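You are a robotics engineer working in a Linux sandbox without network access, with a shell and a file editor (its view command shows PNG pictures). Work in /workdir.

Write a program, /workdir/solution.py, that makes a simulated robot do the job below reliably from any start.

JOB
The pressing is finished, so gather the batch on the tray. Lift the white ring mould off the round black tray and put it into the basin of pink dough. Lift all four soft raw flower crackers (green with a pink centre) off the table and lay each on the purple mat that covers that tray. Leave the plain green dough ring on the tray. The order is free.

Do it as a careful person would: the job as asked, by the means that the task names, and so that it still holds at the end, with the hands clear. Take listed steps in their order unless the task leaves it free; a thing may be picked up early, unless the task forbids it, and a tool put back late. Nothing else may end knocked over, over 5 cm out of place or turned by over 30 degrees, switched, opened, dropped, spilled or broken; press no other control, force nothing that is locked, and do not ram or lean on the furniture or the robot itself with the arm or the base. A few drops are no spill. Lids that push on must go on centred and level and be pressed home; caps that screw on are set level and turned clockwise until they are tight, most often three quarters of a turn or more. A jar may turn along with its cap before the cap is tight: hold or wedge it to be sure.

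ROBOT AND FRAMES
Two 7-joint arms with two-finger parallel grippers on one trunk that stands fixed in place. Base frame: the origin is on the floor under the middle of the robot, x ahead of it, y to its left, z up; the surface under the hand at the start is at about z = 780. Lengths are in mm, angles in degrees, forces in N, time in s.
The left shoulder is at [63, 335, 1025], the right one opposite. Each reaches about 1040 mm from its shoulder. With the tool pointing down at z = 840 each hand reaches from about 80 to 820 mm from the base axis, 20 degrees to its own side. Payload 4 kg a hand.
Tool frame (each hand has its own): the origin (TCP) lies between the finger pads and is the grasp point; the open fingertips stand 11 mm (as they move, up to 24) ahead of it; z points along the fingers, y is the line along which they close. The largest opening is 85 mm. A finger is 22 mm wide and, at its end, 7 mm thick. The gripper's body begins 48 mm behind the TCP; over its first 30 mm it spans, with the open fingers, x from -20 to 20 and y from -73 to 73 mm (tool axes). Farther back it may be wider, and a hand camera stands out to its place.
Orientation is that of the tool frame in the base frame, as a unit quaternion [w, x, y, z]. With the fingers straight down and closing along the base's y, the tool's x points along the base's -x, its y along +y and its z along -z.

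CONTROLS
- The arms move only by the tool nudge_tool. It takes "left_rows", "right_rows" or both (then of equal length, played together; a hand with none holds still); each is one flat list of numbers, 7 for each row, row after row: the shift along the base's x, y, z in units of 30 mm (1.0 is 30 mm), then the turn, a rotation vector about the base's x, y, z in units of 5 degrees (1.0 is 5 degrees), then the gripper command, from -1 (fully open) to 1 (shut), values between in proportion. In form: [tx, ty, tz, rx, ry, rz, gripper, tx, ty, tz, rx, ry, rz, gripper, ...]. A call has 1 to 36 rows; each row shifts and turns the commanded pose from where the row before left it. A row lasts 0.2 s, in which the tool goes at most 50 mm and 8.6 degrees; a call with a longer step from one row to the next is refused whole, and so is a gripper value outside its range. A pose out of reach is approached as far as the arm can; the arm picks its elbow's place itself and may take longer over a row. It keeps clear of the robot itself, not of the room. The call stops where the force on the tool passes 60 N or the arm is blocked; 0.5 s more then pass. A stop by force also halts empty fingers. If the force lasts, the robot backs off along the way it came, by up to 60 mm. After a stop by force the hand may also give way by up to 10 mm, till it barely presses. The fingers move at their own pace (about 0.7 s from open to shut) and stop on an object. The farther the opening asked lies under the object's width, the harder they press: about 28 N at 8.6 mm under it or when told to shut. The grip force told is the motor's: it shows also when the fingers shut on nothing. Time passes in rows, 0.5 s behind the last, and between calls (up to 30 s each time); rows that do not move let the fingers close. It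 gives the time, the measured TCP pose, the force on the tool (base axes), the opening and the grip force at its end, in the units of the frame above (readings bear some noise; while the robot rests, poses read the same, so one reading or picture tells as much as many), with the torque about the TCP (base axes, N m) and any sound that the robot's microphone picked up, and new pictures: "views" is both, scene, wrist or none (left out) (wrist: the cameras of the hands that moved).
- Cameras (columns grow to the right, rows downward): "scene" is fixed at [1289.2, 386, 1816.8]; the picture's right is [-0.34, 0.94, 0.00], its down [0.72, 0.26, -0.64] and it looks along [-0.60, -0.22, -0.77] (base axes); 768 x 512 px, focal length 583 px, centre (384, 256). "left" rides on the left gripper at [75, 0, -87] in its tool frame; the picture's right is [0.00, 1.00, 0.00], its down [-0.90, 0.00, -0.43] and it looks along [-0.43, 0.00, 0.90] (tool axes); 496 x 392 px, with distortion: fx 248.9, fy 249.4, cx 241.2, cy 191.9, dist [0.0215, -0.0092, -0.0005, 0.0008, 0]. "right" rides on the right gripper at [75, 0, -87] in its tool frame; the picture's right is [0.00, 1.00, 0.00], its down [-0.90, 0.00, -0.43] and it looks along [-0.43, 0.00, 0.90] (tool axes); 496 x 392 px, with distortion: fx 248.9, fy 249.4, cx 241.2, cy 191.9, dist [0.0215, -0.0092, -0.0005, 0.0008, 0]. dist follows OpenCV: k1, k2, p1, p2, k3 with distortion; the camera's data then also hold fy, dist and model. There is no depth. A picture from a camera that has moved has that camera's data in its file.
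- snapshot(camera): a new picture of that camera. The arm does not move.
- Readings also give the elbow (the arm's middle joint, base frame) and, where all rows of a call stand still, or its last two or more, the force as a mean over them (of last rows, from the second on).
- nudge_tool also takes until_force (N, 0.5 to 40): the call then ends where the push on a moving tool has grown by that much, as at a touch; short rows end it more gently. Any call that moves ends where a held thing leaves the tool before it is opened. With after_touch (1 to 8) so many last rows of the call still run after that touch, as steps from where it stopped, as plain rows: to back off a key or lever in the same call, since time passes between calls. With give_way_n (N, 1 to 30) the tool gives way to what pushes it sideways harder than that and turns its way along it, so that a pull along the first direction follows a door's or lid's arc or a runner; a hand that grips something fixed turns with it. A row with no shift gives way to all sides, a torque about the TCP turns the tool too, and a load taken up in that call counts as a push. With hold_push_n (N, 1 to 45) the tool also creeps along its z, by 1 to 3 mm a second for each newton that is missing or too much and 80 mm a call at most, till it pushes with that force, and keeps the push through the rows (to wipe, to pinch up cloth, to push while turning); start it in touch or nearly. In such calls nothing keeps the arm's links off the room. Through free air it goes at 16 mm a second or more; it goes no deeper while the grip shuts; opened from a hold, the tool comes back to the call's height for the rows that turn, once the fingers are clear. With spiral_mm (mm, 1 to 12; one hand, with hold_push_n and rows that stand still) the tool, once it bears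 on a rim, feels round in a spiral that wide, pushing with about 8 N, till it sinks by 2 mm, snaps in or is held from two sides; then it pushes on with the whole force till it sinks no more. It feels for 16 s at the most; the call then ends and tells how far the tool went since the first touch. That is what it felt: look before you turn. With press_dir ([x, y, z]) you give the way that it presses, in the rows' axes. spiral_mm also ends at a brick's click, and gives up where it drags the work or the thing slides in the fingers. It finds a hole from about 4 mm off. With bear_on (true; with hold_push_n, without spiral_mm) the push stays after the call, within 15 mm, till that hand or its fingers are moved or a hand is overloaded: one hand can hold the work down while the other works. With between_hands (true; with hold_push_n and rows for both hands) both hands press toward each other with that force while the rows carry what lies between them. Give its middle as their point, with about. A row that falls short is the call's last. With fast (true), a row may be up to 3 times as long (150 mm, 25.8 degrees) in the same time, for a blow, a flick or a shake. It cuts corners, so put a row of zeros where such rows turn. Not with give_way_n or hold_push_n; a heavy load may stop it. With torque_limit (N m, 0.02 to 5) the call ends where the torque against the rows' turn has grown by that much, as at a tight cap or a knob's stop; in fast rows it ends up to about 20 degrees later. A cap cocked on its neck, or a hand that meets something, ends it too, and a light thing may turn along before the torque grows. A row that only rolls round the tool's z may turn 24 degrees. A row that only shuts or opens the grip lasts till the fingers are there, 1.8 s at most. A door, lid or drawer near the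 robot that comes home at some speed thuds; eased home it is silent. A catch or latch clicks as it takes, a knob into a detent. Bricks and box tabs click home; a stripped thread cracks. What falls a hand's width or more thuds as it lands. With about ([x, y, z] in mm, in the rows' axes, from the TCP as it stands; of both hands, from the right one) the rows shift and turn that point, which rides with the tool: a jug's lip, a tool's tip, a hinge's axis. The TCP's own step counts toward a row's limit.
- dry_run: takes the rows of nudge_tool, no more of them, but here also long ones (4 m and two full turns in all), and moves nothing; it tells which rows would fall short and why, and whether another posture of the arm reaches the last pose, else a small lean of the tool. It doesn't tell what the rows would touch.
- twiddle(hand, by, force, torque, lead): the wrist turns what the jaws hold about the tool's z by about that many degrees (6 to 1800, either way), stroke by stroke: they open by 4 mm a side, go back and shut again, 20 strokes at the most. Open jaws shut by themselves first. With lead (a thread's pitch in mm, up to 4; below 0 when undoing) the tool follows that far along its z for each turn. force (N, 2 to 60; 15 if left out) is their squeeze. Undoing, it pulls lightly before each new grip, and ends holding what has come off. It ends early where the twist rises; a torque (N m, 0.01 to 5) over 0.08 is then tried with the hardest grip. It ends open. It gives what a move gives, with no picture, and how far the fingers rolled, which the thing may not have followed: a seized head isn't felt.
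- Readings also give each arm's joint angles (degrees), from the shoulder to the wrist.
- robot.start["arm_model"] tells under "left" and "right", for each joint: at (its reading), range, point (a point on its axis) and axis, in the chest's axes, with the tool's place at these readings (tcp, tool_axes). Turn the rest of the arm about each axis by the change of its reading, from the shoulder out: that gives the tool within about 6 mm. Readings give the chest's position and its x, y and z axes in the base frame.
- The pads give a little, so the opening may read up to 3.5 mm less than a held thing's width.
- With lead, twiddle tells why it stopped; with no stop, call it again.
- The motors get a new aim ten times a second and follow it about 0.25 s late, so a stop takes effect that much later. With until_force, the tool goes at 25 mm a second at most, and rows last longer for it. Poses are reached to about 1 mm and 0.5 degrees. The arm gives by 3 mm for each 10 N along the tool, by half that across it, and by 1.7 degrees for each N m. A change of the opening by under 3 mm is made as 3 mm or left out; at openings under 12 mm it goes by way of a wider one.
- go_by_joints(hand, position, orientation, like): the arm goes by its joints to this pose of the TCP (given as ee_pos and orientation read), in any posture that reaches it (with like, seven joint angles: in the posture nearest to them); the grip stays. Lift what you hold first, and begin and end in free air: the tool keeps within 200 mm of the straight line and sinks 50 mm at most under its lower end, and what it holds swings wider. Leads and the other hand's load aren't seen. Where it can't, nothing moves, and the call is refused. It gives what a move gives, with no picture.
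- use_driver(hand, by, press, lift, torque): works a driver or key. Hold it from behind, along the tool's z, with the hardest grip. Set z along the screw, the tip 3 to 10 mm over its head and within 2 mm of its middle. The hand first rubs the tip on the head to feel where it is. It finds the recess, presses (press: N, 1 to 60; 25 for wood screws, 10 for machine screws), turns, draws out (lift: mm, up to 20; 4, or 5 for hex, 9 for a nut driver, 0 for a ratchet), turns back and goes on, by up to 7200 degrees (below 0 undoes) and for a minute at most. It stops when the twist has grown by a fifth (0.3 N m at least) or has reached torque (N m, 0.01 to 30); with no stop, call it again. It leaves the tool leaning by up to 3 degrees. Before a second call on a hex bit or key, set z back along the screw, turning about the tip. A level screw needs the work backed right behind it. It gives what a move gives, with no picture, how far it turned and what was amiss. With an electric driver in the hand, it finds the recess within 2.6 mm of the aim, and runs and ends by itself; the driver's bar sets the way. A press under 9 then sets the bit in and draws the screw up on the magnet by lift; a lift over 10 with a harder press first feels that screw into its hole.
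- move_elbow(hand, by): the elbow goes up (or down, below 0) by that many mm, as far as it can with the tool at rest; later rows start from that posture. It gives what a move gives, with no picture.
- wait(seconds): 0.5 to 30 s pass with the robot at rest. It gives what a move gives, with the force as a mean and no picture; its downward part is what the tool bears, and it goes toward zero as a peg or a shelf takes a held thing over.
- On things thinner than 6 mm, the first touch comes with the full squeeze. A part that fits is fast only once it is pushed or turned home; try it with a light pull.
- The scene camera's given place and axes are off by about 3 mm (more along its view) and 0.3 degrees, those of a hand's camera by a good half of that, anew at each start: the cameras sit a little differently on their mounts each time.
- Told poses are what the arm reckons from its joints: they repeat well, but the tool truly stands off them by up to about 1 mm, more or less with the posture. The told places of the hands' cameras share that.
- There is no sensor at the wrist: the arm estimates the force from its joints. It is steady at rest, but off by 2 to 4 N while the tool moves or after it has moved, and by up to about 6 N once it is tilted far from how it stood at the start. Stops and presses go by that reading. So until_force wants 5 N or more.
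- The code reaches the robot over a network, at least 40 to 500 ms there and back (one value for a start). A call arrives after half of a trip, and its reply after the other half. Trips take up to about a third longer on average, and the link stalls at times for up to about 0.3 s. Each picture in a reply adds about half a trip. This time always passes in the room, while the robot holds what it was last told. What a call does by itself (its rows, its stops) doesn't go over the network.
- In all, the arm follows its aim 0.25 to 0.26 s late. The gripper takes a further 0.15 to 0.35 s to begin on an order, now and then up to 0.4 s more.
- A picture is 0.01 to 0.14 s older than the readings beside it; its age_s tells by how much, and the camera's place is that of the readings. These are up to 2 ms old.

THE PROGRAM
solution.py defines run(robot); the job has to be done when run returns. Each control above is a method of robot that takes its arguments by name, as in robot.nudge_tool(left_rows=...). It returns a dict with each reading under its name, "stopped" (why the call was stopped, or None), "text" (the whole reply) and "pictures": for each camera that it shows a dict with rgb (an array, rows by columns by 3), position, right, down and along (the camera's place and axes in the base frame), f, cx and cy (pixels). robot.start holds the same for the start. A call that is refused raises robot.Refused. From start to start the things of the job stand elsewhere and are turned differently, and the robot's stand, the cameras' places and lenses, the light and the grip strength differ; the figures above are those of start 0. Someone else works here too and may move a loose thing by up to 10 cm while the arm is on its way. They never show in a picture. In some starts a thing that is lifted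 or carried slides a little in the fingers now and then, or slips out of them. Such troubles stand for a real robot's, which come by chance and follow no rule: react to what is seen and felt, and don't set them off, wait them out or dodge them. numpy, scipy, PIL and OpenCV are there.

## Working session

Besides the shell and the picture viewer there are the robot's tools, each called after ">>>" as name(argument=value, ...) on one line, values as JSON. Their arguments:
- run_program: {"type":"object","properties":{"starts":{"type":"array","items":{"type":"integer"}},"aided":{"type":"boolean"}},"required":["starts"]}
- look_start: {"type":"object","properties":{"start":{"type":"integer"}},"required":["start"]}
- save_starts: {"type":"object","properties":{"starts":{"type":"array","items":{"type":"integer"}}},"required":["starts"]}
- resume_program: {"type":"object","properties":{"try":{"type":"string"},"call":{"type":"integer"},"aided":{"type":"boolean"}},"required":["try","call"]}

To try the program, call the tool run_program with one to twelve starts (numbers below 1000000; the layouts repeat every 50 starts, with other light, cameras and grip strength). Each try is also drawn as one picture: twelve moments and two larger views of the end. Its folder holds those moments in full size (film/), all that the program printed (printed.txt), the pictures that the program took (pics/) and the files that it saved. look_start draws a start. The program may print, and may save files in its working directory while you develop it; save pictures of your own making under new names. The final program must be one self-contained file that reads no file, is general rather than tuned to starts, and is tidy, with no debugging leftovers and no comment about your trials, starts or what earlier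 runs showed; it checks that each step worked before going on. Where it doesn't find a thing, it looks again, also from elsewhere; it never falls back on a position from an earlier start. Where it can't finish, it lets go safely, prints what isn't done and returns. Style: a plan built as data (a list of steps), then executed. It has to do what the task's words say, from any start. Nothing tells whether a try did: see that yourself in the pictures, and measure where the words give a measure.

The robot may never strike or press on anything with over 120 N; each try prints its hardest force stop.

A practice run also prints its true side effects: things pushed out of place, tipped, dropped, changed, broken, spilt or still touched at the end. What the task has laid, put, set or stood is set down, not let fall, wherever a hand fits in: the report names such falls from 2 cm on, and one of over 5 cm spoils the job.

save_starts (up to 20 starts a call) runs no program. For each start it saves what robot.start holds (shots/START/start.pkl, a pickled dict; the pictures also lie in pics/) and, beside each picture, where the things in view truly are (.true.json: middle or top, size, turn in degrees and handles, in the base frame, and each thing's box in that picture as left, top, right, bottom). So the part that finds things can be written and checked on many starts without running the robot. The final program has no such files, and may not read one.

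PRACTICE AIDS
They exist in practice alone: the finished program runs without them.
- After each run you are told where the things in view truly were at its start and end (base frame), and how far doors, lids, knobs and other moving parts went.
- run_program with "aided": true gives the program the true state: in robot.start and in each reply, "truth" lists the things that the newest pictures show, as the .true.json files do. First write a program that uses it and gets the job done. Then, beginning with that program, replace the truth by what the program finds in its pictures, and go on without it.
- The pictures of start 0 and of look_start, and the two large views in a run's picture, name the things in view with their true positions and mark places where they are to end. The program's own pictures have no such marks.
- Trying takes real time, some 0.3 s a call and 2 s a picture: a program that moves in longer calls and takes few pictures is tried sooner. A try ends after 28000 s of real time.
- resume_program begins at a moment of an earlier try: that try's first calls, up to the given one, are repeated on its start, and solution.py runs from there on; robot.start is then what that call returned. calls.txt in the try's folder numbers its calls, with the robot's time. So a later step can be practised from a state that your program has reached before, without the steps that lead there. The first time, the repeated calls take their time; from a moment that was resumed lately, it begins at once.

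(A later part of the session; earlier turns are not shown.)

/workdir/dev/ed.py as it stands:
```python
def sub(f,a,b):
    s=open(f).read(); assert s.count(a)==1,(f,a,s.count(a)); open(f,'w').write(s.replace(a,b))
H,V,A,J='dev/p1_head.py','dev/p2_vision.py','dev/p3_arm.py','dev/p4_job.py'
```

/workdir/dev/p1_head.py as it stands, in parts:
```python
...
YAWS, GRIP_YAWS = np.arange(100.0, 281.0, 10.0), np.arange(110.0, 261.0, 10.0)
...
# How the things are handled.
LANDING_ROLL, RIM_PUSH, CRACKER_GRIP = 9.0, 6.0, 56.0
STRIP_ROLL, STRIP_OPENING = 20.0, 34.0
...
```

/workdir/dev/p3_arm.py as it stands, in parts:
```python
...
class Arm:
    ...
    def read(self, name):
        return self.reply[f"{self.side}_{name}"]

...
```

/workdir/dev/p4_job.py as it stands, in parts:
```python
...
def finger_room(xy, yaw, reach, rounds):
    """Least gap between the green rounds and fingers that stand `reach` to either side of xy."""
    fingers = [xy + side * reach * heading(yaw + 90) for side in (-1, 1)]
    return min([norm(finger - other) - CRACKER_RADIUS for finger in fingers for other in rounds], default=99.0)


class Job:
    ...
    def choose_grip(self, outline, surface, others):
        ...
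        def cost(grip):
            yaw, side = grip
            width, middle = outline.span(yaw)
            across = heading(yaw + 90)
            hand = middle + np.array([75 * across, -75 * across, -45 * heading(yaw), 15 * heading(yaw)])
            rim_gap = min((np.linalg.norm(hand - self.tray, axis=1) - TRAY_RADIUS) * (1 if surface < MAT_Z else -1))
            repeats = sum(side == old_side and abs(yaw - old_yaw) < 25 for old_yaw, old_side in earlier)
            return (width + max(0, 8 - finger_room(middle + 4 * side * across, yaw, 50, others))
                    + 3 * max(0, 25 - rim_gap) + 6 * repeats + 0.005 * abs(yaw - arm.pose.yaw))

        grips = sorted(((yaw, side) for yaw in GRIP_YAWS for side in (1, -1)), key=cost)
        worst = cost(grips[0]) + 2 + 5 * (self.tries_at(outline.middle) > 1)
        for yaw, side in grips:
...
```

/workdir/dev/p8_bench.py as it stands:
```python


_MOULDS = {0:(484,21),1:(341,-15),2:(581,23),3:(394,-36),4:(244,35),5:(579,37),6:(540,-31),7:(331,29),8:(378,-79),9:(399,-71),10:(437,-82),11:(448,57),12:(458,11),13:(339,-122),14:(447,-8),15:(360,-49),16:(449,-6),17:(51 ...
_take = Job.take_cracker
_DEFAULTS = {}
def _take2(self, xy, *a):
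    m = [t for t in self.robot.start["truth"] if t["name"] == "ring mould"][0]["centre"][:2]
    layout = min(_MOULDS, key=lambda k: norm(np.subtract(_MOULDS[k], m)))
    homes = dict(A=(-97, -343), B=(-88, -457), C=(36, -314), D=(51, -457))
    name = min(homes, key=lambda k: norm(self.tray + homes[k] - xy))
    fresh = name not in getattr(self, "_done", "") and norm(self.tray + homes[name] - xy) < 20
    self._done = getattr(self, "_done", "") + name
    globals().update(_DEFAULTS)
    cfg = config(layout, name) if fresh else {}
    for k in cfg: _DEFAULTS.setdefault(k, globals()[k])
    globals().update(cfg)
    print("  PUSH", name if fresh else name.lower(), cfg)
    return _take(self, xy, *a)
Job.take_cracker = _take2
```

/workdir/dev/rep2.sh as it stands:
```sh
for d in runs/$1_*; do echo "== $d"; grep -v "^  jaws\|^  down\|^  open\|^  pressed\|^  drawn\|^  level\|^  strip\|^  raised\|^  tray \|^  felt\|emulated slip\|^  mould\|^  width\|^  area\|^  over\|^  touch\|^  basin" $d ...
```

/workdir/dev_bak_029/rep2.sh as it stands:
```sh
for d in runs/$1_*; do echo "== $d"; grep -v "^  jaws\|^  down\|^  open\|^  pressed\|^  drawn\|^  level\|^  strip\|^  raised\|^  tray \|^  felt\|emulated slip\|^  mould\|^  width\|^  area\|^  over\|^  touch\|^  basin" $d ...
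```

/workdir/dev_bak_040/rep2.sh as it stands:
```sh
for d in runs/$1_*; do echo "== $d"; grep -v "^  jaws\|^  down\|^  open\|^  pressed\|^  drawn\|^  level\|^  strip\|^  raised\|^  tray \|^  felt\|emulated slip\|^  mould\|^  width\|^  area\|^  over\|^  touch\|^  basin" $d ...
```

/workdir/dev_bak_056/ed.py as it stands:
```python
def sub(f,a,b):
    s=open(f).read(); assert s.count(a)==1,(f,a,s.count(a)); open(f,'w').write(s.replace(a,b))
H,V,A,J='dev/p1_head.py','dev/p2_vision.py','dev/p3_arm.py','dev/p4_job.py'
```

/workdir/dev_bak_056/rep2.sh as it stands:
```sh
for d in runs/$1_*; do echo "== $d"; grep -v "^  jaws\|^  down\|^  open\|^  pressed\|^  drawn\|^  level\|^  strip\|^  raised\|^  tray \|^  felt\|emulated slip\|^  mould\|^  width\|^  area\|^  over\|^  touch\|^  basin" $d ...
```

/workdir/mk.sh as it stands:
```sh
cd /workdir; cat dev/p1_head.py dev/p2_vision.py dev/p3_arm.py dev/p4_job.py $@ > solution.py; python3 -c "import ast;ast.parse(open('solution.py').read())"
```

View /workdir/v/a.png

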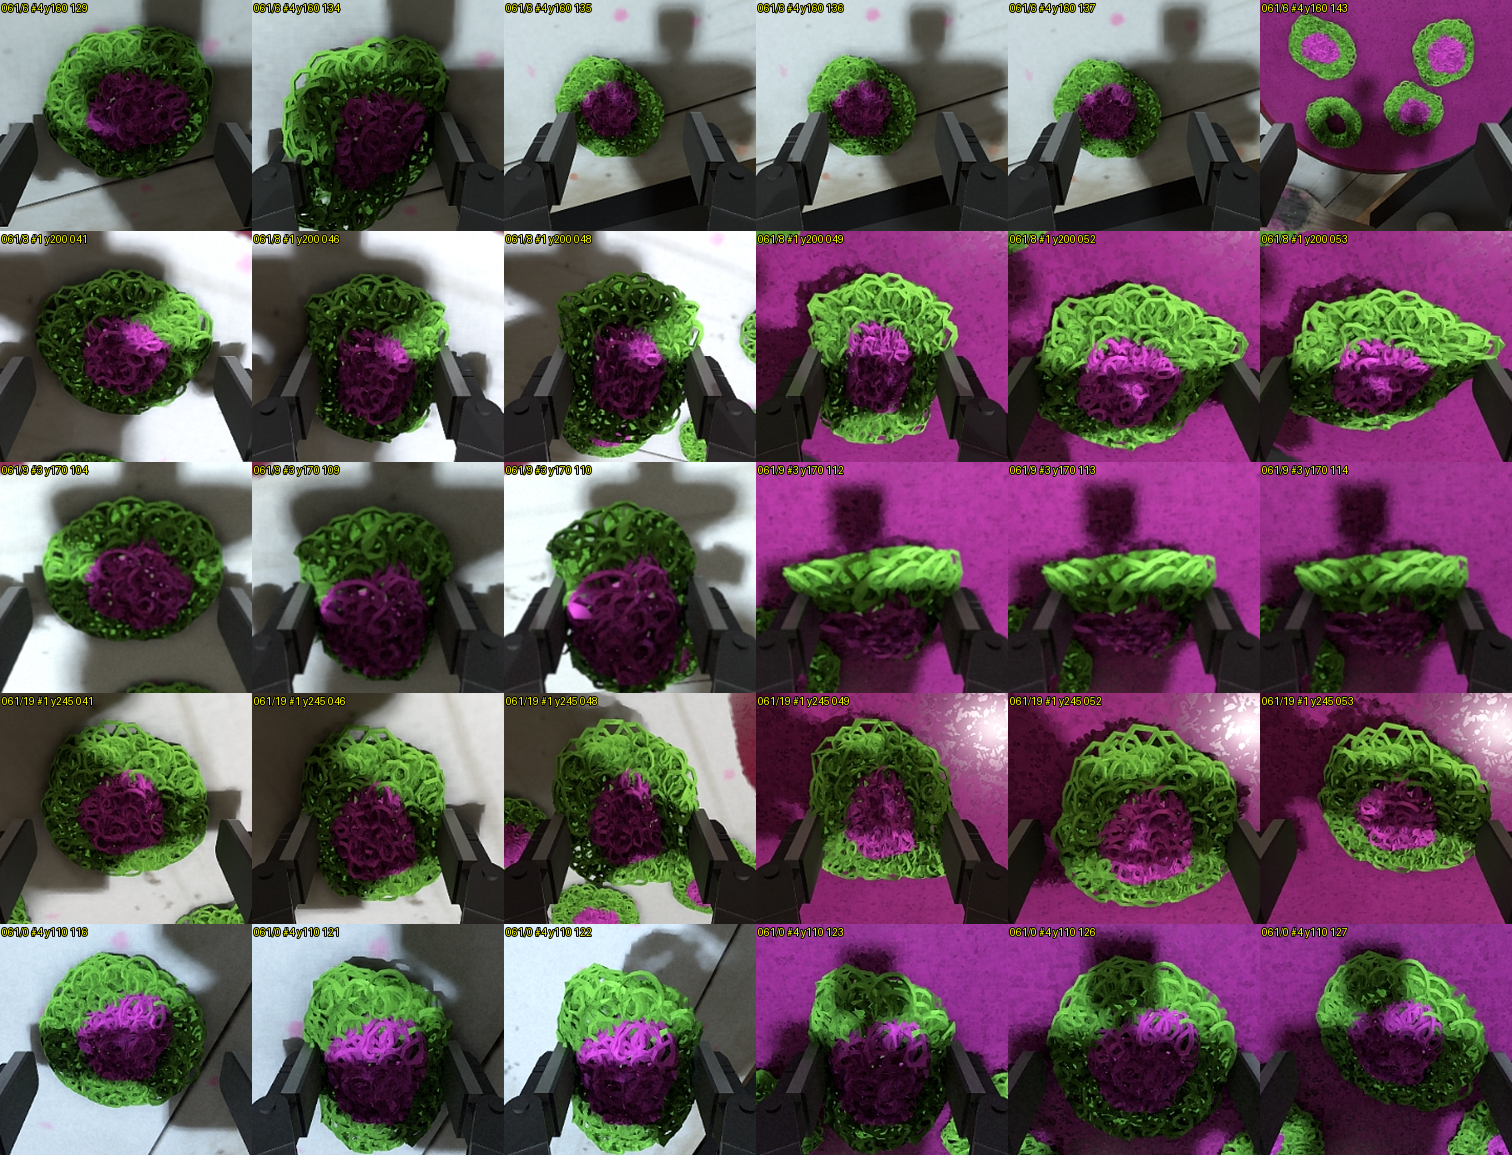

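```bash
cd /workdir; python3 - <<'P'
exec(open('dev/ed.py').read())
sub(J,'''            return (width + max(0, 8 - finger_room(middle + 4 * side * across, yaw, 50, others))
                    + 3 * max(0, 25 - rim_gap) + 6 * repeats + 0.005 * abs(yaw - arm.pose.yaw))

        grips = sorted(((yaw, side) for yaw in GRIP_YAWS for side in (1, -1)), key=cost)
''','''            return (max(0, width - WIDEST) + max(0, 8 - finger_room(middle + 4 * side * across, yaw, 50, others))
                    + 3 * max(0, 25 - rim_gap) + 6 * repeats)

        grips = sorted(((yaw, side) for yaw in GRIP_YAWS for side in (1, -1)), key=cost)
''')
sub(H,'LANDING_ROLL, RIM_PUSH, CRACKER_GRIP = 9.0, 6.0, 56.0','LANDING_ROLL, RIM_PUSH, WIDEST, CRACKER_GRIP = 9.0, 6.0, 95.0, 56.0')
P
cat > dev/p8_cfg.py <<'P'

def config(layout, name):
    return {}
P
sh mk.sh dev/p9_dev.py dev/p8_cfg.py dev/p8_bench.py
```

```text
(no output)
```

>>> run_program(starts=[350,352,354,404,357,358,360,362,363,365,367,368], aided=true)

```text
start 350: the program ran to its end; ended at 220 s after 118 calls; force stops 0; side effects: none; picture: runs/062_start350/film.png
truly, at the start (base frame, mm): ring mould middle [484.0, 21.0, 842.0], turned 107.0 degrees; pink dough basin middle [784.0, 450.0, 863.0], turned -90.0 degrees; raw flower cracker middle [352.0, -335.0, 784.0]; round tray top top [449.0, 8.0, 832.0], turned -90.0 degrees; raw flower cracker middle [361.0, -449.0, 784.0]; raw flower cracker middle [485.0, -306.0, 785.0]; raw flower cracker middle [500.0, -449.0, 784.0]; net mat middle [439.0, 2.0, 835.0], its own corners [[301.0, 143.0, 835.0], [301.0, -135.0, 835.0], [561.0, -152.0, 835.0], [578.0, 141.0, 835.0]], 100% lying open; net mat middle [448.0, 8.0, 834.0], its own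 corners [[318.0, 157.0, 834.0], [296.0, -124.0, 834.0], [578.0, -142.0, 834.0], [583.0, 154.0, 834.0]], 100% lying open; net mat middle [453.0, 12.0, 833.0], its own corners [[311.0, 158.0, 833.0], [320.0, -144.0, 833.0], [595.0, -134.0, 833.0], [585.0, 166.0, 833.0]], 100% lying open; green dough ring middle [436.0, 141.0, 839.0]; round footed tray middle [449.0, 8.0, 806.0], turned -90.0 degrees
truly, at the end (base frame, mm): ring mould middle [849.0, 495.0, 793.0], turned 105.0 degrees; pink dough basin middle [784.0, 450.0, 863.0], turned -90.0 degrees; raw flower cracker middle [534.0, 45.0, 840.0]; round tray top top [449.0, 8.0, 832.0], turned -90.0 degrees; raw flower cracker middle [496.0, -70.0, 840.0]; raw flower cracker middle [365.0, 48.0, 841.0]; raw flower cracker middle [394.0, -64.0, 841.0]; green dough paddle middle [366.0, 626.0, 932.0], turned 121.0 degrees; pink dough plunger middle [392.0, 409.0, 815.0], turned 16.0 degrees; pink dough press middle [388.0, 422.0, 813.0], turned 16.0 degrees; pink dough paddle middle [653.0, 437.0, 893.0], turned 30.0 degrees; green dough middle [486.0, 711.0, 844.0]; packing strap offcut middle [562.0, 336.0, 780.0], its own corners [[465.0, 319.0, 780.0], [459.0, 302.0, 780.0], [664.0, 355.0, 780.0], [660.0, 369.0, 780.0]], 100% lying open; green dough basin middle [476.0, 757.0, 863.0], turned -90.0 degrees; green dough plunger middle [548.0, 779.0, 935.0], turned 103.0 degrees; green dough ring middle [442.0, 137.0, 839.0]

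start 352: the program ran to its end; ended at 263 s after 123 calls; force stops 0; side effects: none; picture: runs/062_start352/film.png
truly, at the start (base frame, mm): ring mould middle [581.0, 23.0, 842.0], turned 110.0 degrees; pink dough basin middle [784.0, 500.0, 863.0], turned -90.0 degrees; raw flower cracker middle [352.0, -285.0, 784.0]; round tray top top [449.0, 58.0, 832.0], turned -90.0 degrees; raw flower cracker middle [361.0, -399.0, 784.0]; raw flower cracker middle [485.0, -256.0, 785.0]; raw flower cracker middle [500.0, -399.0, 784.0]; net mat middle [440.0, 53.0, 835.0], its own corners [[300.0, 193.0, 835.0], [302.0, -85.0, 835.0], [562.0, -101.0, 835.0], [579.0, 191.0, 835.0]], 100% lying open; net mat middle [448.0, 58.0, 834.0], its own corners [[318.0, 207.0, 834.0], [296.0, -74.0, 834.0], [578.0, -92.0, 834.0], [583.0, 204.0, 834.0]], 100% lying open; net mat middle [453.0, 62.0, 833.0], its own corners [[311.0, 208.0, 833.0], [320.0, -94.0, 833.0], [595.0, -84.0, 833.0], [585.0, 216.0, 833.0]], 100% lying open; round footed tray middle [449.0, 58.0, 806.0], turned -90.0 degrees; green dough ring middle [436.0, 192.0, 839.0]
truly, at the end (base frame, mm): ring mould middle [847.0, 545.0, 793.0], turned 112.0 degrees; pink dough basin middle [784.0, 500.0, 863.0], turned -90.0 degrees; raw flower cracker middle [539.0, 94.0, 841.0]; round tray top top [449.0, 58.0, 832.0], turned -90.0 degrees; raw flower cracker middle [494.0, -23.0, 840.0]; raw flower cracker middle [366.0, 96.0, 841.0]; raw flower cracker middle [403.0, -13.0, 841.0]; pink dough plunger middle [392.0, 459.0, 815.0], turned 16.0 degrees; pink dough press middle [388.0, 472.0, 813.0], turned 16.0 degrees; green dough paddle middle [366.0, 676.0, 932.0], turned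 121.0 degrees; pink dough paddle middle [653.0, 487.0, 893.0], turned 30.0 degrees; packing strap offcut middle [562.0, 386.0, 780.0], its own corners [[465.0, 369.0, 780.0], [459.0, 352.0, 780.0], [664.0, 405.0, 780.0], [660.0, 419.0, 780.0]], 100% lying open; green dough ring middle [441.0, 190.0, 839.0]; green dough middle [486.0, 761.0, 844.0]

start 354: the program ran to its end; ended at 365 s after 175 calls; force stops 0; side effects: none; picture: runs/062_start354/film.png
truly, at the start (base frame, mm): ring mould middle [244.0, 35.0, 842.0], turned 169.0 degrees; pink dough basin middle [684.0, 500.0, 863.0], turned -90.0 degrees; raw flower cracker middle [252.0, -285.0, 784.0]; round tray top top [349.0, 58.0, 832.0], turned -90.0 degrees; raw flower cracker middle [261.0, -399.0, 784.0]; raw flower cracker middle [385.0, -256.0, 785.0]; raw flower cracker middle [400.0, -399.0, 784.0]; net mat middle [353.0, 62.0, 833.0], its own corners [[211.0, 208.0, 833.0], [220.0, -94.0, 833.0], [495.0, -84.0, 833.0], [485.0, 216.0, 833.0]], 100% lying open; net mat middle [348.0, 58.0, 834.0], its own corners [[218.0, 207.0, 834.0], [196.0, -74.0, 834.0], [478.0, -92.0, 834.0], [483.0, 204.0, 834.0]], 100% lying open; net mat middle [340.0, 53.0, 835.0], its own corners [[200.0, 193.0, 835.0], [202.0, -85.0, 835.0], [462.0, -101.0, 835.0], [479.0, 192.0, 835.0]], 100% lying open; round footed tray middle [349.0, 58.0, 806.0], turned -90.0 degrees; green dough ring middle [336.0, 192.0, 839.0]
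truly, at the end (base frame, mm): ring mould middle [745.0, 543.0, 793.0], turned 161.0 degrees; pink dough basin middle [684.0, 500.0, 863.0], turned -90.0 degrees; raw flower cracker middle [414.0, -15.0, 840.0]; round tray top top [349.0, 58.0, 832.0], turned -90.0 degrees; raw flower cracker middle [294.0, -8.0, 840.0]; raw flower cracker middle [266.0, 98.0, 841.0]; raw flower cracker middle [427.0, 98.0, 841.0]; pink dough paddle middle [553.0, 487.0, 893.0], turned 30.0 degrees; pink dough plunger middle [292.0, 459.0, 815.0], turned 16.0 degrees; pink dough press middle [288.0, 472.0, 813.0], turned 16.0 degrees; green dough paddle middle [266.0, 676.0, 932.0], turned 121.0 degrees; packing strap offcut middle [462.0, 386.0, 780.0], its own corners [[365.0, 369.0, 780.0], [359.0, 352.0, 780.0], [564.0, 405.0, 780.0], [560.0, 419.0, 780.0]], 100% lying open; pink dough middle [624.0, 484.0, 806.0]; green dough ring middle [337.0, 190.0, 839.0]; green dough middle [386.0, 761.0, 844.0]; green dough plunger middle [448.0, 829.0, 935.0], turned 103.0 degrees

start 404: the program ran to its end; ended at 383 s after 176 calls; force stops 0; side effects: ring mould was let fall 3 cm into its place; picture: runs/062_start404/film.png
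truly, at the start (base frame, mm): ring mould middle [244.0, 35.0, 842.0], turned 169.0 degrees; pink dough basin middle [684.0, 500.0, 863.0], turned -90.0 degrees; raw flower cracker middle [252.0, -285.0, 784.0]; round tray top top [349.0, 58.0, 832.0], turned -90.0 degrees; raw flower cracker middle [261.0, -399.0, 784.0]; raw flower cracker middle [385.0, -256.0, 785.0]; raw flower cracker middle [400.0, -399.0, 784.0]; net mat middle [353.0, 62.0, 833.0], its own corners [[211.0, 208.0, 833.0], [220.0, -94.0, 833.0], [495.0, -84.0, 833.0], [485.0, 216.0, 833.0]], 100% lying open; net mat middle [348.0, 58.0, 834.0], its own corners [[218.0, 207.0, 834.0], [196.0, -74.0, 834.0], [478.0, -92.0, 834.0], [483.0, 204.0, 834.0]], 100% lying open; net mat middle [340.0, 53.0, 835.0], its own corners [[200.0, 193.0, 835.0], [202.0, -85.0, 835.0], [462.0, -101.0, 835.0], [479.0, 192.0, 835.0]], 100% lying open; round footed tray middle [349.0, 58.0, 806.0], turned -90.0 degrees; green dough ring middle [336.0, 192.0, 839.0]; net mat middle [655.0, -290.0, 781.0], its own corners [[531.0, -125.0, 781.0], [519.0, -442.0, 781.0], [808.0, -426.0, 781.0], [791.0, -138.0, 784.0]], 100% lying open
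truly, at the end (base frame, mm): ring mould middle [748.0, 539.0, 793.0], turned 174.0 degrees; pink dough basin middle [684.0, 500.0, 863.0], turned -90.0 degrees; raw flower cracker middle [336.0, -31.0, 843.0]; round tray top top [349.0, 58.0, 832.0], turned -90.0 degrees; raw flower cracker middle [322.0, 65.0, 840.0]; raw flower cracker middle [259.0, 105.0, 841.0]; raw flower cracker middle [414.0, 81.0, 840.0]; pink dough paddle middle [552.0, 487.0, 893.0], turned 30.0 degrees; pink dough plunger middle [292.0, 459.0, 815.0], turned 16.0 degrees; pink dough press middle [288.0, 472.0, 813.0], turned 16.0 degrees; green dough paddle middle [266.0, 676.0, 932.0], turned 121.0 degrees; bamboo stick middle [399.0, 451.0, 782.0], turned -86.0 degrees; packing strap offcut middle [462.0, 386.0, 780.0], its own corners [[365.0, 369.0, 780.0], [359.0, 352.0, 780.0], [564.0, 405.0, 780.0], [560.0, 419.0, 780.0]], 100% lying open; pink dough middle [624.0, 484.0, 806.0]; green dough ring middle [336.0, 186.0, 839.0]; green dough middle [386.0, 761.0, 844.0]

start 357: the program ran to its end; ended at 211 s after 113 calls; force stops 0; side effects: none; picture: runs/062_start357/film.png
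truly, at the start (base frame, mm): ring mould middle [331.0, 29.0, 842.0], turned 68.0 degrees; pink dough basin middle [733.0, 500.0, 863.0], turned -90.0 degrees; raw flower cracker middle [302.0, -285.0, 784.0]; round tray top top [399.0, 58.0, 832.0], turned -90.0 degrees; raw flower cracker middle [311.0, -399.0, 784.0]; raw flower cracker middle [435.0, -256.0, 785.0]; raw flower cracker middle [450.0, -399.0, 784.0]; net mat middle [390.0, 53.0, 835.0], its own corners [[250.0, 192.0, 835.0], [252.0, -84.0, 835.0], [512.0, -101.0, 835.0], [529.0, 192.0, 835.0]], 100% lying open; net mat middle [398.0, 58.0, 834.0], its own corners [[268.0, 207.0, 834.0], [246.0, -74.0, 834.0], [528.0, -92.0, 834.0], [533.0, 204.0, 834.0]], 100% lying open; net mat middle [403.0, 62.0, 833.0], its own corners [[261.0, 208.0, 833.0], [270.0, -94.0, 833.0], [545.0, -84.0, 833.0], [535.0, 216.0, 833.0]], 100% lying open; green dough ring middle [386.0, 192.0, 839.0]; round footed tray middle [399.0, 58.0, 806.0], turned -90.0 degrees
truly, at the end (base frame, mm): ring mould middle [787.0, 547.0, 793.0], turned 75.0 degrees; pink dough basin middle [733.0, 501.0, 863.0], turned -90.0 degrees; raw flower cracker middle [341.0, -9.0, 841.0]; round tray top top [399.0, 58.0, 832.0], turned -90.0 degrees; raw flower cracker middle [430.0, -25.0, 840.0]; raw flower cracker middle [314.0, 101.0, 841.0]; raw flower cracker middle [474.0, 99.0, 841.0]; pink dough plunger middle [342.0, 459.0, 815.0], turned 16.0 degrees; pink dough press middle [338.0, 473.0, 813.0], turned 16.0 degrees; green dough paddle middle [316.0, 676.0, 932.0], turned 121.0 degrees; pink dough paddle middle [603.0, 487.0, 893.0], turned 30.0 degrees; packing strap offcut middle [512.0, 386.0, 780.0], its own corners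 [[415.0, 369.0, 780.0], [409.0, 352.0, 780.0], [614.0, 405.0, 780.0], [610.0, 419.0, 780.0]], 100% lying open; green dough ring middle [387.0, 191.0, 839.0]; pink dough middle [674.0, 484.0, 806.0]; green dough middle [436.0, 761.0, 844.0]; green dough plunger middle [497.0, 829.0, 935.0], turned 103.0 degrees

start 358: the program ran to its end; ended at 240 s after 112 calls; force stops 0; side effects: none; picture: runs/062_start358/film.png
truly, at the start (base frame, mm): ring mould middle [378.0, -79.0, 842.0], turned 174.0 degrees; pink dough basin middle [734.0, 450.0, 863.0], turned -90.0 degrees; raw flower cracker middle [302.0, -335.0, 784.0]; round tray top top [399.0, 8.0, 832.0], turned -90.0 degrees; raw flower cracker middle [311.0, -449.0, 784.0]; raw flower cracker middle [435.0, -306.0, 785.0]; raw flower cracker middle [450.0, -449.0, 784.0]; net mat middle [390.0, 3.0, 835.0], its own corners [[250.0, 143.0, 835.0], [252.0, -135.0, 835.0], [512.0, -151.0, 835.0], [529.0, 142.0, 835.0]], 100% lying open; net mat middle [398.0, 8.0, 834.0], its own corners [[268.0, 157.0, 834.0], [246.0, -124.0, 834.0], [528.0, -142.0, 834.0], [533.0, 154.0, 834.0]], 100% lying open; net mat middle [403.0, 12.0, 833.0], its own corners [[261.0, 158.0, 833.0], [270.0, -144.0, 833.0], [545.0, -134.0, 833.0], [535.0, 166.0, 833.0]], 100% lying open; round footed tray middle [399.0, 8.0, 806.0], turned -90.0 degrees; green dough ring middle [386.0, 142.0, 839.0]
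truly, at the end (base frame, mm): ring mould middle [797.0, 494.0, 793.0], turned 173.0 degrees; pink dough basin middle [734.0, 450.0, 863.0], turned -90.0 degrees; raw flower cracker middle [342.0, -65.0, 841.0]; round tray top top [399.0, 8.0, 832.0], turned -90.0 degrees; raw flower cracker middle [435.0, -60.0, 840.0]; raw flower cracker middle [311.0, 52.0, 841.0]; raw flower cracker middle [472.0, 51.0, 841.0]; green dough paddle middle [316.0, 626.0, 932.0], turned 121.0 degrees; pink dough plunger middle [342.0, 409.0, 815.0], turned 16.0 degrees; pink dough press middle [338.0, 422.0, 813.0], turned 16.0 degrees; pink dough paddle middle [603.0, 437.0, 893.0], turned 30.0 degrees; bamboo stick middle [449.0, 401.0, 782.0], turned -86.0 degrees; packing strap offcut middle [512.0, 336.0, 780.0], its own corners [[415.0, 319.0, 780.0], [409.0, 302.0, 780.0], [614.0, 355.0, 780.0], [610.0, 369.0, 780.0]], 100% lying open; green dough middle [436.0, 711.0, 844.0]; green dough plunger middle [498.0, 779.0, 935.0], turned 103.0 degrees; green dough basin middle [426.0, 757.0, 863.0], turned -90.0 degrees

start 360: the program ran to its end; ended at 210 s after 107 calls; force stops 0; side effects: none; picture: runs/062_start360/film.png
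truly, at the start (base frame, mm): ring mould middle [437.0, -82.0, 843.0], turned -90.0 degrees; pink dough basin middle [783.0, 400.0, 863.0], turned -90.0 degrees; raw flower cracker middle [352.0, -385.0, 784.0]; round tray top top [449.0, -42.0, 832.0], turned -90.0 degrees; raw flower cracker middle [361.0, -499.0, 784.0]; raw flower cracker middle [485.0, -356.0, 785.0]; raw flower cracker middle [500.0, -499.0, 784.0]; green dough ring middle [436.0, 92.0, 839.0]; net mat middle [440.0, -47.0, 836.0], its own corners [[300.0, 93.0, 835.0], [303.0, -184.0, 835.0], [561.0, -200.0, 835.0], [579.0, 91.0, 835.0]], 100% lying open; net mat middle [448.0, -42.0, 834.0], its own corners [[318.0, 107.0, 834.0], [296.0, -174.0, 834.0], [578.0, -192.0, 834.0], [583.0, 104.0, 834.0]], 100% lying open; net mat middle [453.0, -38.0, 833.0], its own corners [[311.0, 108.0, 833.0], [320.0, -194.0, 833.0], [595.0, -184.0, 833.0], [585.0, 116.0, 833.0]], 100% lying open; round footed tray middle [449.0, -42.0, 806.0], turned -90.0 degrees; pink dough plunger middle [392.0, 359.0, 815.0], turned 16.0 degrees
truly, at the end (base frame, mm): ring mould middle [841.0, 444.0, 793.0], turned -93.0 degrees; pink dough basin middle [783.0, 400.0, 863.0], turned -90.0 degrees; raw flower cracker middle [528.0, -5.0, 841.0]; round tray top top [449.0, -42.0, 832.0], turned -90.0 degrees; raw flower cracker middle [493.0, -111.0, 840.0]; raw flower cracker middle [362.0, 3.0, 841.0]; raw flower cracker middle [392.0, -108.0, 841.0]; green dough paddle middle [366.0, 576.0, 932.0], turned 121.0 degrees; pink dough press middle [388.0, 373.0, 813.0], turned 16.0 degrees; pink dough plunger middle [392.0, 359.0, 815.0], turned 16.0 degrees; pink dough paddle middle [653.0, 387.0, 893.0],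 turned 30.0 degrees; green dough middle [486.0, 661.0, 844.0]; green dough basin middle [476.0, 707.0, 863.0], turned -90.0 degrees; green dough plunger middle [547.0, 729.0, 935.0], turned 103.0 degrees; green dough press middle [377.0, 793.0, 909.0], turned 49.0 degrees; packing strap offcut middle [562.0, 286.0, 780.0], its own corners [[465.0, 269.0, 780.0], [459.0, 252.0, 780.0], [664.0, 305.0, 780.0], [660.0, 319.0, 780.0]], 100% lying open

start 362: the program ran to its end; ended at 239 s after 125 calls; force stops 0; side effects: none; picture: runs/062_start362/film.png
truly, at the start (base frame, mm): ring mould middle [458.0, 11.0, 842.0], turned -94.0 degrees; pink dough basin middle [733.0, 500.0, 863.0], turned -90.0 degrees; raw flower cracker middle [302.0, -285.0, 784.0]; round tray top top [399.0, 58.0, 832.0], turned -90.0 degrees; raw flower cracker middle [311.0, -399.0, 784.0]; raw flower cracker middle [435.0, -256.0, 785.0]; raw flower cracker middle [450.0, -399.0, 784.0]; net mat middle [390.0, 53.0, 835.0], its own corners [[250.0, 193.0, 835.0], [252.0, -85.0, 835.0], [512.0, -100.0, 835.0], [529.0, 191.0, 835.0]], 100% lying open; net mat middle [398.0, 58.0, 834.0], its own corners [[268.0, 207.0, 834.0], [246.0, -74.0, 834.0], [528.0, -92.0, 834.0], [533.0, 204.0, 834.0]], 100% lying open; net mat middle [403.0, 62.0, 833.0], its own corners [[261.0, 208.0, 833.0], [270.0, -94.0, 833.0], [545.0, -84.0, 833.0], [535.0, 216.0, 833.0]], 100% lying open; round footed tray middle [399.0, 58.0, 806.0], turned -90.0 degrees; green dough ring middle [386.0, 192.0, 839.0]
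truly, at the end (base frame, mm): ring mould middle [797.0, 550.0, 793.0], turned -92.0 degrees; pink dough basin middle [733.0, 500.0, 863.0], turned -90.0 degrees; raw flower cracker middle [455.0, -21.0, 841.0]; round tray top top [399.0, 58.0, 832.0], turned -90.0 degrees; raw flower cracker middle [324.0, -27.0, 840.0]; raw flower cracker middle [314.0, 96.0, 841.0]; raw flower cracker middle [477.0, 97.0, 841.0]; pink dough plunger middle [342.0, 459.0, 815.0], turned 16.0 degrees; pink dough press middle [338.0, 473.0, 813.0], turned 16.0 degrees; green dough paddle middle [316.0, 676.0, 932.0], turned 121.0 degrees; pink dough paddle middle [602.0, 487.0, 893.0], turned 30.0 degrees; packing strap offcut middle [512.0, 386.0, 780.0], its own corners [[415.0, 369.0, 780.0], [409.0, 352.0, 780.0], [614.0, 405.0, 780.0], [610.0, 419.0, 780.0]], 100% lying open; green dough ring middle [390.0, 191.0, 839.0]; pink dough middle [674.0, 484.0, 806.0]; green dough middle [436.0, 761.0, 844.0]; green dough plunger middle [497.0, 829.0, 935.0], turned 103.0 degrees

start 363: the program ran to its end; ended at 212 s after 113 calls; force stops 0; side effects: none; picture: runs/062_start363/film.png
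truly, at the start (base frame, mm): ring mould middle [339.0, -122.0, 843.0], turned 83.0 degrees; pink dough basin middle [733.0, 400.0, 863.0], turned -90.0 degrees; raw flower cracker middle [302.0, -385.0, 784.0]; round tray top top [399.0, -42.0, 832.0], turned -90.0 degrees; raw flower cracker middle [311.0, -499.0, 784.0]; raw flower cracker middle [435.0, -356.0, 785.0]; raw flower cracker middle [450.0, -499.0, 784.0]; net mat middle [398.0, -42.0, 834.0], its own corners [[268.0, 107.0, 834.0], [246.0, -174.0, 834.0], [528.0, -192.0, 834.0], [533.0, 104.0, 834.0]], 100% lying open; net mat middle [403.0, -38.0, 833.0], its own corners [[261.0, 108.0, 833.0], [270.0, -194.0, 833.0], [545.0, -184.0, 833.0], [535.0, 116.0, 833.0]], 100% lying open; net mat middle [390.0, -47.0, 835.0], its own corners [[250.0, 93.0, 835.0], [253.0, -185.0, 835.0], [512.0, -201.0, 835.0], [529.0, 92.0, 835.0]], 100% lying open; green dough ring middle [386.0, 92.0, 839.0]; round footed tray middle [399.0, -42.0, 806.0], turned -90.0 degrees
truly, at the end (base frame, mm): ring mould middle [799.0, 442.0, 793.0], turned 81.0 degrees; pink dough basin middle [733.0, 400.0, 863.0], turned -90.0 degrees; raw flower cracker middle [340.0, -111.0, 841.0]; round tray top top [399.0, -42.0, 832.0], turned -90.0 degrees; raw flower cracker middle [429.0, -126.0, 840.0]; raw flower cracker middle [311.0, -1.0, 841.0]; raw flower cracker middle [476.0, -2.0, 841.0]; green dough paddle middle [316.0, 576.0, 932.0], turned 121.0 degrees; pink dough paddle middle [603.0, 387.0, 893.0], turned 30.0 degrees; pink dough press middle [338.0, 373.0, 813.0], turned 16.0 degrees; pink dough plunger middle [342.0, 359.0, 815.0], turned 16.0 degrees; green dough middle [436.0, 661.0, 844.0]; green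 dough plunger middle [497.0, 729.0, 935.0], turned 103.0 degrees; green dough basin middle [426.0, 707.0, 863.0], turned -90.0 degrees; green dough press middle [327.0, 793.0, 909.0], turned 49.0 degrees; packing strap offcut middle [512.0, 286.0, 780.0], its own corners [[415.0, 269.0, 780.0], [409.0, 252.0, 780.0], [614.0, 305.0, 780.0], [610.0, 319.0, 780.0]], 100% lying open

start 365: the program ran to its end; ended at 266 s after 112 calls; force stops 0; side effects: none; picture: runs/062_start365/film.png
truly, at the start (base frame, mm): ring mould middle [360.0, -49.0, 843.0], turned 18.0 degrees; pink dough basin middle [734.0, 450.0, 863.0], turned -90.0 degrees; raw flower cracker middle [302.0, -335.0, 784.0]; round tray top top [399.0, 8.0, 832.0], turned -90.0 degrees; raw flower cracker middle [311.0, -449.0, 784.0]; raw flower cracker middle [435.0, -306.0, 785.0]; raw flower cracker middle [450.0, -449.0, 784.0]; net mat middle [403.0, 12.0, 833.0], its own corners [[261.0, 158.0, 833.0], [270.0, -144.0, 833.0], [545.0, -134.0, 833.0], [535.0, 166.0, 833.0]], 100% lying open; net mat middle [398.0, 8.0, 834.0], its own corners [[268.0, 157.0, 834.0], [246.0, -124.0, 834.0], [528.0, -142.0, 834.0], [533.0, 154.0, 834.0]], 100% lying open; net mat middle [390.0, 3.0, 835.0], its own corners [[250.0, 143.0, 835.0], [252.0, -135.0, 835.0], [512.0, -151.0, 835.0], [529.0, 142.0, 835.0]], 100% lying open; green dough ring middle [386.0, 142.0, 839.0]; round footed tray middle [399.0, 8.0, 806.0], turned -90.0 degrees
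truly, at the end (base frame, mm): ring mould middle [798.0, 490.0, 793.0], turned 16.0 degrees; pink dough basin middle [734.0, 450.0, 863.0], turned -90.0 degrees; raw flower cracker middle [350.0, -70.0, 841.0]; round tray top top [399.0, 8.0, 832.0], turned -90.0 degrees; raw flower cracker middle [455.0, -62.0, 840.0]; raw flower cracker middle [318.0, 46.0, 841.0]; raw flower cracker middle [479.0, 45.0, 841.0]; green dough paddle middle [316.0, 626.0, 932.0], turned 121.0 degrees; pink dough plunger middle [342.0, 409.0, 815.0], turned 16.0 degrees; pink dough press middle [338.0, 422.0, 813.0], turned 16.0 degrees; pink dough paddle middle [603.0, 437.0, 893.0], turned 30.0 degrees; green dough middle [436.0, 711.0, 844.0]; green dough plunger middle [498.0, 779.0, 935.0], turned 103.0 degrees; green dough basin middle [426.0, 757.0, 863.0], turned -90.0 degrees; pink dough middle [674.0, 434.0, 806.0]; green dough ring middle [388.0, 141.0, 839.0]

start 367: the program ran to its end; ended at 250 s after 118 calls; force stops 0; side effects: none; picture: runs/062_start367/film.png
truly, at the start (base frame, mm): ring mould middle [510.0, 9.0, 842.0], turned 75.0 degrees; pink dough basin middle [733.0, 500.0, 863.0], turned -90.0 degrees; raw flower cracker middle [302.0, -285.0, 784.0]; round tray top top [399.0, 58.0, 832.0], turned -90.0 degrees; raw flower cracker middle [311.0, -399.0, 784.0]; raw flower cracker middle [435.0, -256.0, 785.0]; raw flower cracker middle [450.0, -399.0, 784.0]; net mat middle [390.0, 53.0, 835.0], its own corners [[250.0, 193.0, 835.0], [252.0, -85.0, 835.0], [513.0, -101.0, 835.0], [529.0, 192.0, 835.0]], 100% lying open; net mat middle [398.0, 58.0, 834.0], its own corners [[268.0, 207.0, 834.0], [246.0, -74.0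, 834.0], [528.0, -92.0, 834.0], [533.0, 204.0, 834.0]], 100% lying open; net mat middle [403.0, 62.0, 833.0], its own corners [[261.0, 208.0, 833.0], [270.0, -94.0, 833.0], [545.0, -84.0, 833.0], [535.0, 216.0, 833.0]], 100% lying open; round footed tray middle [399.0, 58.0, 806.0], turned -90.0 degrees; green dough ring middle [386.0, 192.0, 839.0]
truly, at the end (base frame, mm): ring mould middle [796.0, 542.0, 793.0], turned 77.0 degrees; pink dough basin middle [733.0, 500.0, 863.0], turned -90.0 degrees; raw flower cracker middle [453.0, -25.0, 841.0]; round tray top top [399.0, 58.0, 832.0], turned -90.0 degrees; raw flower cracker middle [337.0, -13.0, 840.0]; raw flower cracker middle [314.0, 93.0, 841.0]; raw flower cracker middle [477.0, 93.0, 841.0]; pink dough plunger middle [342.0, 459.0, 815.0], turned 16.0 degrees; pink dough press middle [338.0, 473.0, 813.0], turned 16.0 degrees; green dough paddle middle [316.0, 676.0, 932.0], turned 121.0 degrees; pink dough paddle middle [603.0, 487.0, 893.0], turned 30.0 degrees; green dough ring middle [392.0, 189.0, 839.0]; pink dough middle [674.0, 484.0, 806.0]; green dough middle [436.0, 761.0, 844.0]; green dough plunger middle [497.0, 829.0, 935.0], turned 103.0 degrees; green dough basin middle [426.0, 807.0, 863.0], turned -90.0 degrees

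start 368: the program ran to its end; ended at 216 s after 117 calls; force stops 0; side effects: none; picture: runs/062_start368/film.png
truly, at the start (base frame, mm): ring mould middle [299.0, -42.0, 844.0], turned 28.0 degrees; pink dough basin middle [733.0, 450.0, 863.0], turned -90.0 degrees; raw flower cracker middle [302.0, -335.0, 784.0]; round tray top top [399.0, 8.0, 832.0], turned -90.0 degrees; raw flower cracker middle [311.0, -449.0, 784.0]; raw flower cracker middle [435.0, -306.0, 785.0]; raw flower cracker middle [450.0, -449.0, 784.0]; net mat middle [390.0, 3.0, 836.0], its own corners [[250.0, 142.0, 835.0], [252.0, -134.0, 835.0], [512.0, -151.0, 835.0], [529.0, 142.0, 835.0]], 100% lying open; net mat middle [398.0, 8.0, 834.0], its own corners [[268.0, 157.0, 834.0], [246.0, -123.0, 834.0], [528.0, -142.0, 834.0], [533.0, 154.0, 834.0]], 100% lying open; net mat middle [403.0, 12.0, 833.0], its own corners [[261.0, 158.0, 833.0], [270.0, -144.0, 833.0], [545.0, -134.0, 833.0], [535.0, 166.0, 833.0]], 100% lying open; round footed tray middle [399.0, 8.0, 806.0], turned -90.0 degrees; green dough ring middle [386.0, 142.0, 839.0]
truly, at the end (base frame, mm): ring mould middle [797.0, 493.0, 793.0], turned 29.0 degrees; pink dough basin middle [733.0, 450.0, 863.0], turned -90.0 degrees; raw flower cracker middle [452.0, -63.0, 841.0]; round tray top top [399.0, 8.0, 832.0], turned -90.0 degrees; raw flower cracker middle [474.0, 56.0, 840.0]; raw flower cracker middle [310.0, 54.0, 841.0]; raw flower cracker middle [339.0, -54.0, 840.0]; green dough paddle middle [316.0, 626.0, 932.0], turned 121.0 degrees; pink dough plunger middle [342.0, 409.0, 815.0], turned 16.0 degrees; pink dough press middle [338.0, 423.0, 813.0], turned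 16.0 degrees; pink dough paddle middle [603.0, 437.0, 893.0], turned 30.0 degrees; packing strap offcut middle [512.0, 336.0, 780.0], its own corners [[415.0, 319.0, 780.0], [409.0, 302.0, 780.0], [614.0, 355.0, 780.0], [610.0, 369.0, 780.0]], 100% lying open; green dough middle [436.0, 711.0, 844.0]; green dough plunger middle [497.0, 779.0, 935.0], turned 103.0 degrees; green dough basin middle [426.0, 757.0, 863.0], turned -90.0 degrees; pink dough middle [674.0, 434.0, 806.0]
```

```bash
cd /workdir; python3 dev/t_map.py 062; sh dev/rep2.sh 062 | grep -v PUSH | grep -B1 -v "^==" | cut -c1-150; head -20 runs/062_start404/log.txt | cut -c1-150
```

```text
A y110+ w88 d-5,-0 j100,97,100 [9,10,10] o15  t14 350 
A y110+ w86 d-6,0 j97,95,99 [11,12,12] o18  t15 352 
A y110- w83 d-3,-2 j99,100,93 [10,11,10] o15 - t11 354 
A y110- w88 d-6,-2 j100,92,100 [10,10,10] o16  t15 357 
A y110- w88 d-6,-3 j100,81,100 [10,10,9] o15  t14 358 
A y110+ w87 d-5,-2 j100,96,100 [10,10,10] o15  t14 360 
A y110- w87 d-5,-2 j87,97,98 [11,11,12] o16  t14 362 
A y110- w87 d-5,-1 j100,92,100 [10,11,9] o15  t14 363 
A y110- w90 d-5,-1 j100,84,90 [13,10,10] o16  t14 365 
A y110- w88 d-6,-1 j100,86,100 [10,10,10] o16  t14 367 
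A y110- w92 d-4,-1 j100,88,100 [10,10,10] o16  t15 368 
A y110- w85 d-3,-1 j100,98,98 [11,13,12] o15 -+-+- t18 404 
B y110+ w87 d3,6 j99,80,81 [10,11,11] o15 + t11 350 
B y110+ w85 d3,5 j96,76,77 [9,11,10] o17 + t12 352 
B y110- w86 d6,5 j100,77,79 [8,8] o-41 S(the right hand fell short of) t-41 354 
B y110- w89 d3,5 j99,81,83 [12,12,12] o15 - t13 357 
B y110+ w87 d4,5 j99,65,91 [7,8,8] o14 + t12 358 
B y110+ w86 d3,6 j99,85,85 [11,11,12] o16  t14 360 
B y110- w86 d2,5 j96,72,74 [11,12,12] o16 - t13 362 
B y110+ w86 d3,5 j96,75,81 [12,11,12] o16 + t13 363 
B y110+ w88 d4,5 j100,85,74 [11,12,11] o14 - t12 365 
B y110- w87 d2,5 j97,74,84 [13,13,12] o15 - t12 367 
B y110+ w91 d6,6 j99,86,84 [12,13,13] o15 - t12 368 
C y110+ w89 d0,-2 j100,98,70 [8,8,8] o14 + t12 350 
C y110+ w88 d0,-3 j100,98,84 [9,9,8] o14 + t12 352 
C y110+ w88 d3,-2 j100,91,76 [9,9,9] o15 + t12 354 
C y110+ w90 d1,-3 j100,98,72 [9,9,9] o15 + t12 357 
C y110+ w90 d3,-5 j100,100,89 [9,8,9] o14 + t12 358 
C y110+ w89 d2,-4 j100,86,68 [8,9,8] o14 + t12 360 
C y110+ w88 d1,-3 j100,95,76 [9,10,9] o16 + t12 362 
C y110+ w89 d3,-3 j100,98,83 [8,9,9] o14 + t12 363 
C y110+ w91 d2,-3 j100,96,61 [9,9,8] o14 + t11 365 
C y110+ w89 d2,-3 j100,100,81 [9,9,8] o14 + t12 367 
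C y110+ w94 d3,-2 j100,95,66 [8,8,8] o15 + t12 368 
C y110+ w90 d2,-3 j100,100,91 [8,9,8] o14 + t12 404 
D y110+ w88 d-0,-1 j100,98,64 [5,6,7] o15  t14 350 
D y110+ w86 d-2,-0 j100,74,72 [11,12,12] o16 - t12 352 
D y110+ w86 d1,0 j100,90,55 [12,13,12] o17  t15 354 
D y110+ w89 d-1,0 j100,91,54 [12,12,12] o18  t15 357 
D y110+ w86 d1,-2 j100,74,73 [12,13,13] o17  t14 358 
D y110+ w87 d-0,-1 j100,89,63 [12,12,13] o17  t15 360 
D y110+ w86 d-1,-0 j100,79,73 [12,13,13] o18  t16 362 
D y110+ w86 d1,0 j100,91,61 [12,13,13] o18  t15 363 
D y110+ w89 d1,-0 j100,94,50 [11,12,13] o17  t15 365 
D y110+ w87 d0,0 j100,81,66 [12,12,13] o17  t15 367 
D y110+ w91 d2,0 j100,90,52 [13,14,14] o18 - t12 368 
D y110+ w86 d2,1 j100,82,76 [14,14,14] o18 + t12 404 
b y110- w88 d4,4 j100,65,84 [7,7,7] o15 - t12 404 
c y140+ w98 d-8,-2 j100,75,100 [7,-1,-2] o23  t21 404 
d y110+ w82 d4,6 j98,87,87 [10,10,10] o15 - t12 354 
== runs/062_start354
 1  the mould lies in the basin: stopped in row 5 (left hand): the held thing left the tool; the commanded pose is now the measured one
 1   push     t 193 780.99 [ 250.8 -280.5]  z 784 top 792 rel 3 d -6 -63 r 355
 1   pushed   t 199   z 784 top 793 rel -25.6 d 5 -58 r 312
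 1   push     t 251 7816 [ 273.3 -399.9]  z 784 top 793 rel 2.9 d 1 52 r 464
 1   pushed   t 256   z 784 top 793 rel -26 d 5 53 r 478
 1  cracker 4 : the right hand fell short of its goal
--
== runs/062_start404
 1   push     t 171 781.14 [ 249.5 -276.6]  z 784 top 792 rel 2.9 d -10 -64 r 356
 1   pushed   t 177   z 784 top 793 rel -25.7 d -3 -61 r 315
 1   push     t 287 7813 [ 271.8 -395.2]  z 784 top 793 rel 3 d 2 54 r 464
 1   pushed   t 292   z 784 top 793 rel -25.8 d 7 53 r 479
  basin    t 17  [686. 496.] spot [62. 46.] in False | mould [244.0, 35.0, 842.0]
  tray     t 22  [354.  56.] laid 0 on [[-8.0, 126.0]] | err [ 5. -2.]
  mould?   t 22 ([244.5  32. ] 1.00 836.00) ([208.5  33.5] 0.39 780.00) | mould [244.0, 35.0, 842.0]
  mould    t 25 [246.5  31. ] 0.99 | mould [244.0, 35.0, 842.0]
  mould    t 28 [245.5  31. ] 0.73 | mould [244.0, 35.0, 842.0]
  width    t 36 4.00 | mould [245.0, 31.0, 843.0]
  width    t 38 4.00 | mould [245.0, 31.0, 878.0]
  area     t 38 0.01 mats [833.0, 834.0, 835.0] | mould [245.0, 31.0, 878.0]
  width    t 42 4.00 | mould [685.0, 495.0, 996.0]
  over     t 42 12.00 [682. 492.] [682. 488.] | mould [685.0, 495.0, 996.0]
  width    t 45 4.00 | mould [747.0, 541.0, 854.0]
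  touch    t 48 829.43 [-1.6, -1.4, 0.1] 4.00 | mould [747.0, 541.0, 828.0]
  basin    t 55  [682. 496.] spot [62. 46.] in True | mould [748.0, 539.0, 793.0]
  PUSH C {}
  felt     t 72 1 780.01 True -0.40 89.66 110.00 [  27. -316.]
  level    t 74  ; w 85.2 gf 0.0 Fz 2.0 tipz 780.1 | z 785 top 792 rel 4.9 d 2 -2 r 314
  jaws     t 78 1.00 1.00 0.91 ; w 55.2 gf 2.2 Fz 1.5 tipz 780.1 | z 788 top 800 rel 7.9 d 2 -3 r 313
  jaws     t 80 1.00 0.99 0.90 ; w 54.8 gf 1.1 Fz -0.4 tipz 861.3 | z 870 top 882 rel 8.7 d 1 -3 r 314
  jaws     t 83 1.00 0.99 0.88 ; w 54.8 gf 0.9 Fz -2.5 tipz 860.2 | z 868 top 880 rel 7.8 d 1 -3 r 88
  down     t 85  ; w 54.8 gf 0.5 Fz -0.4 tipz 846.2 | z 854 top 866 rel 7.8 d 2 -3 r 88
```

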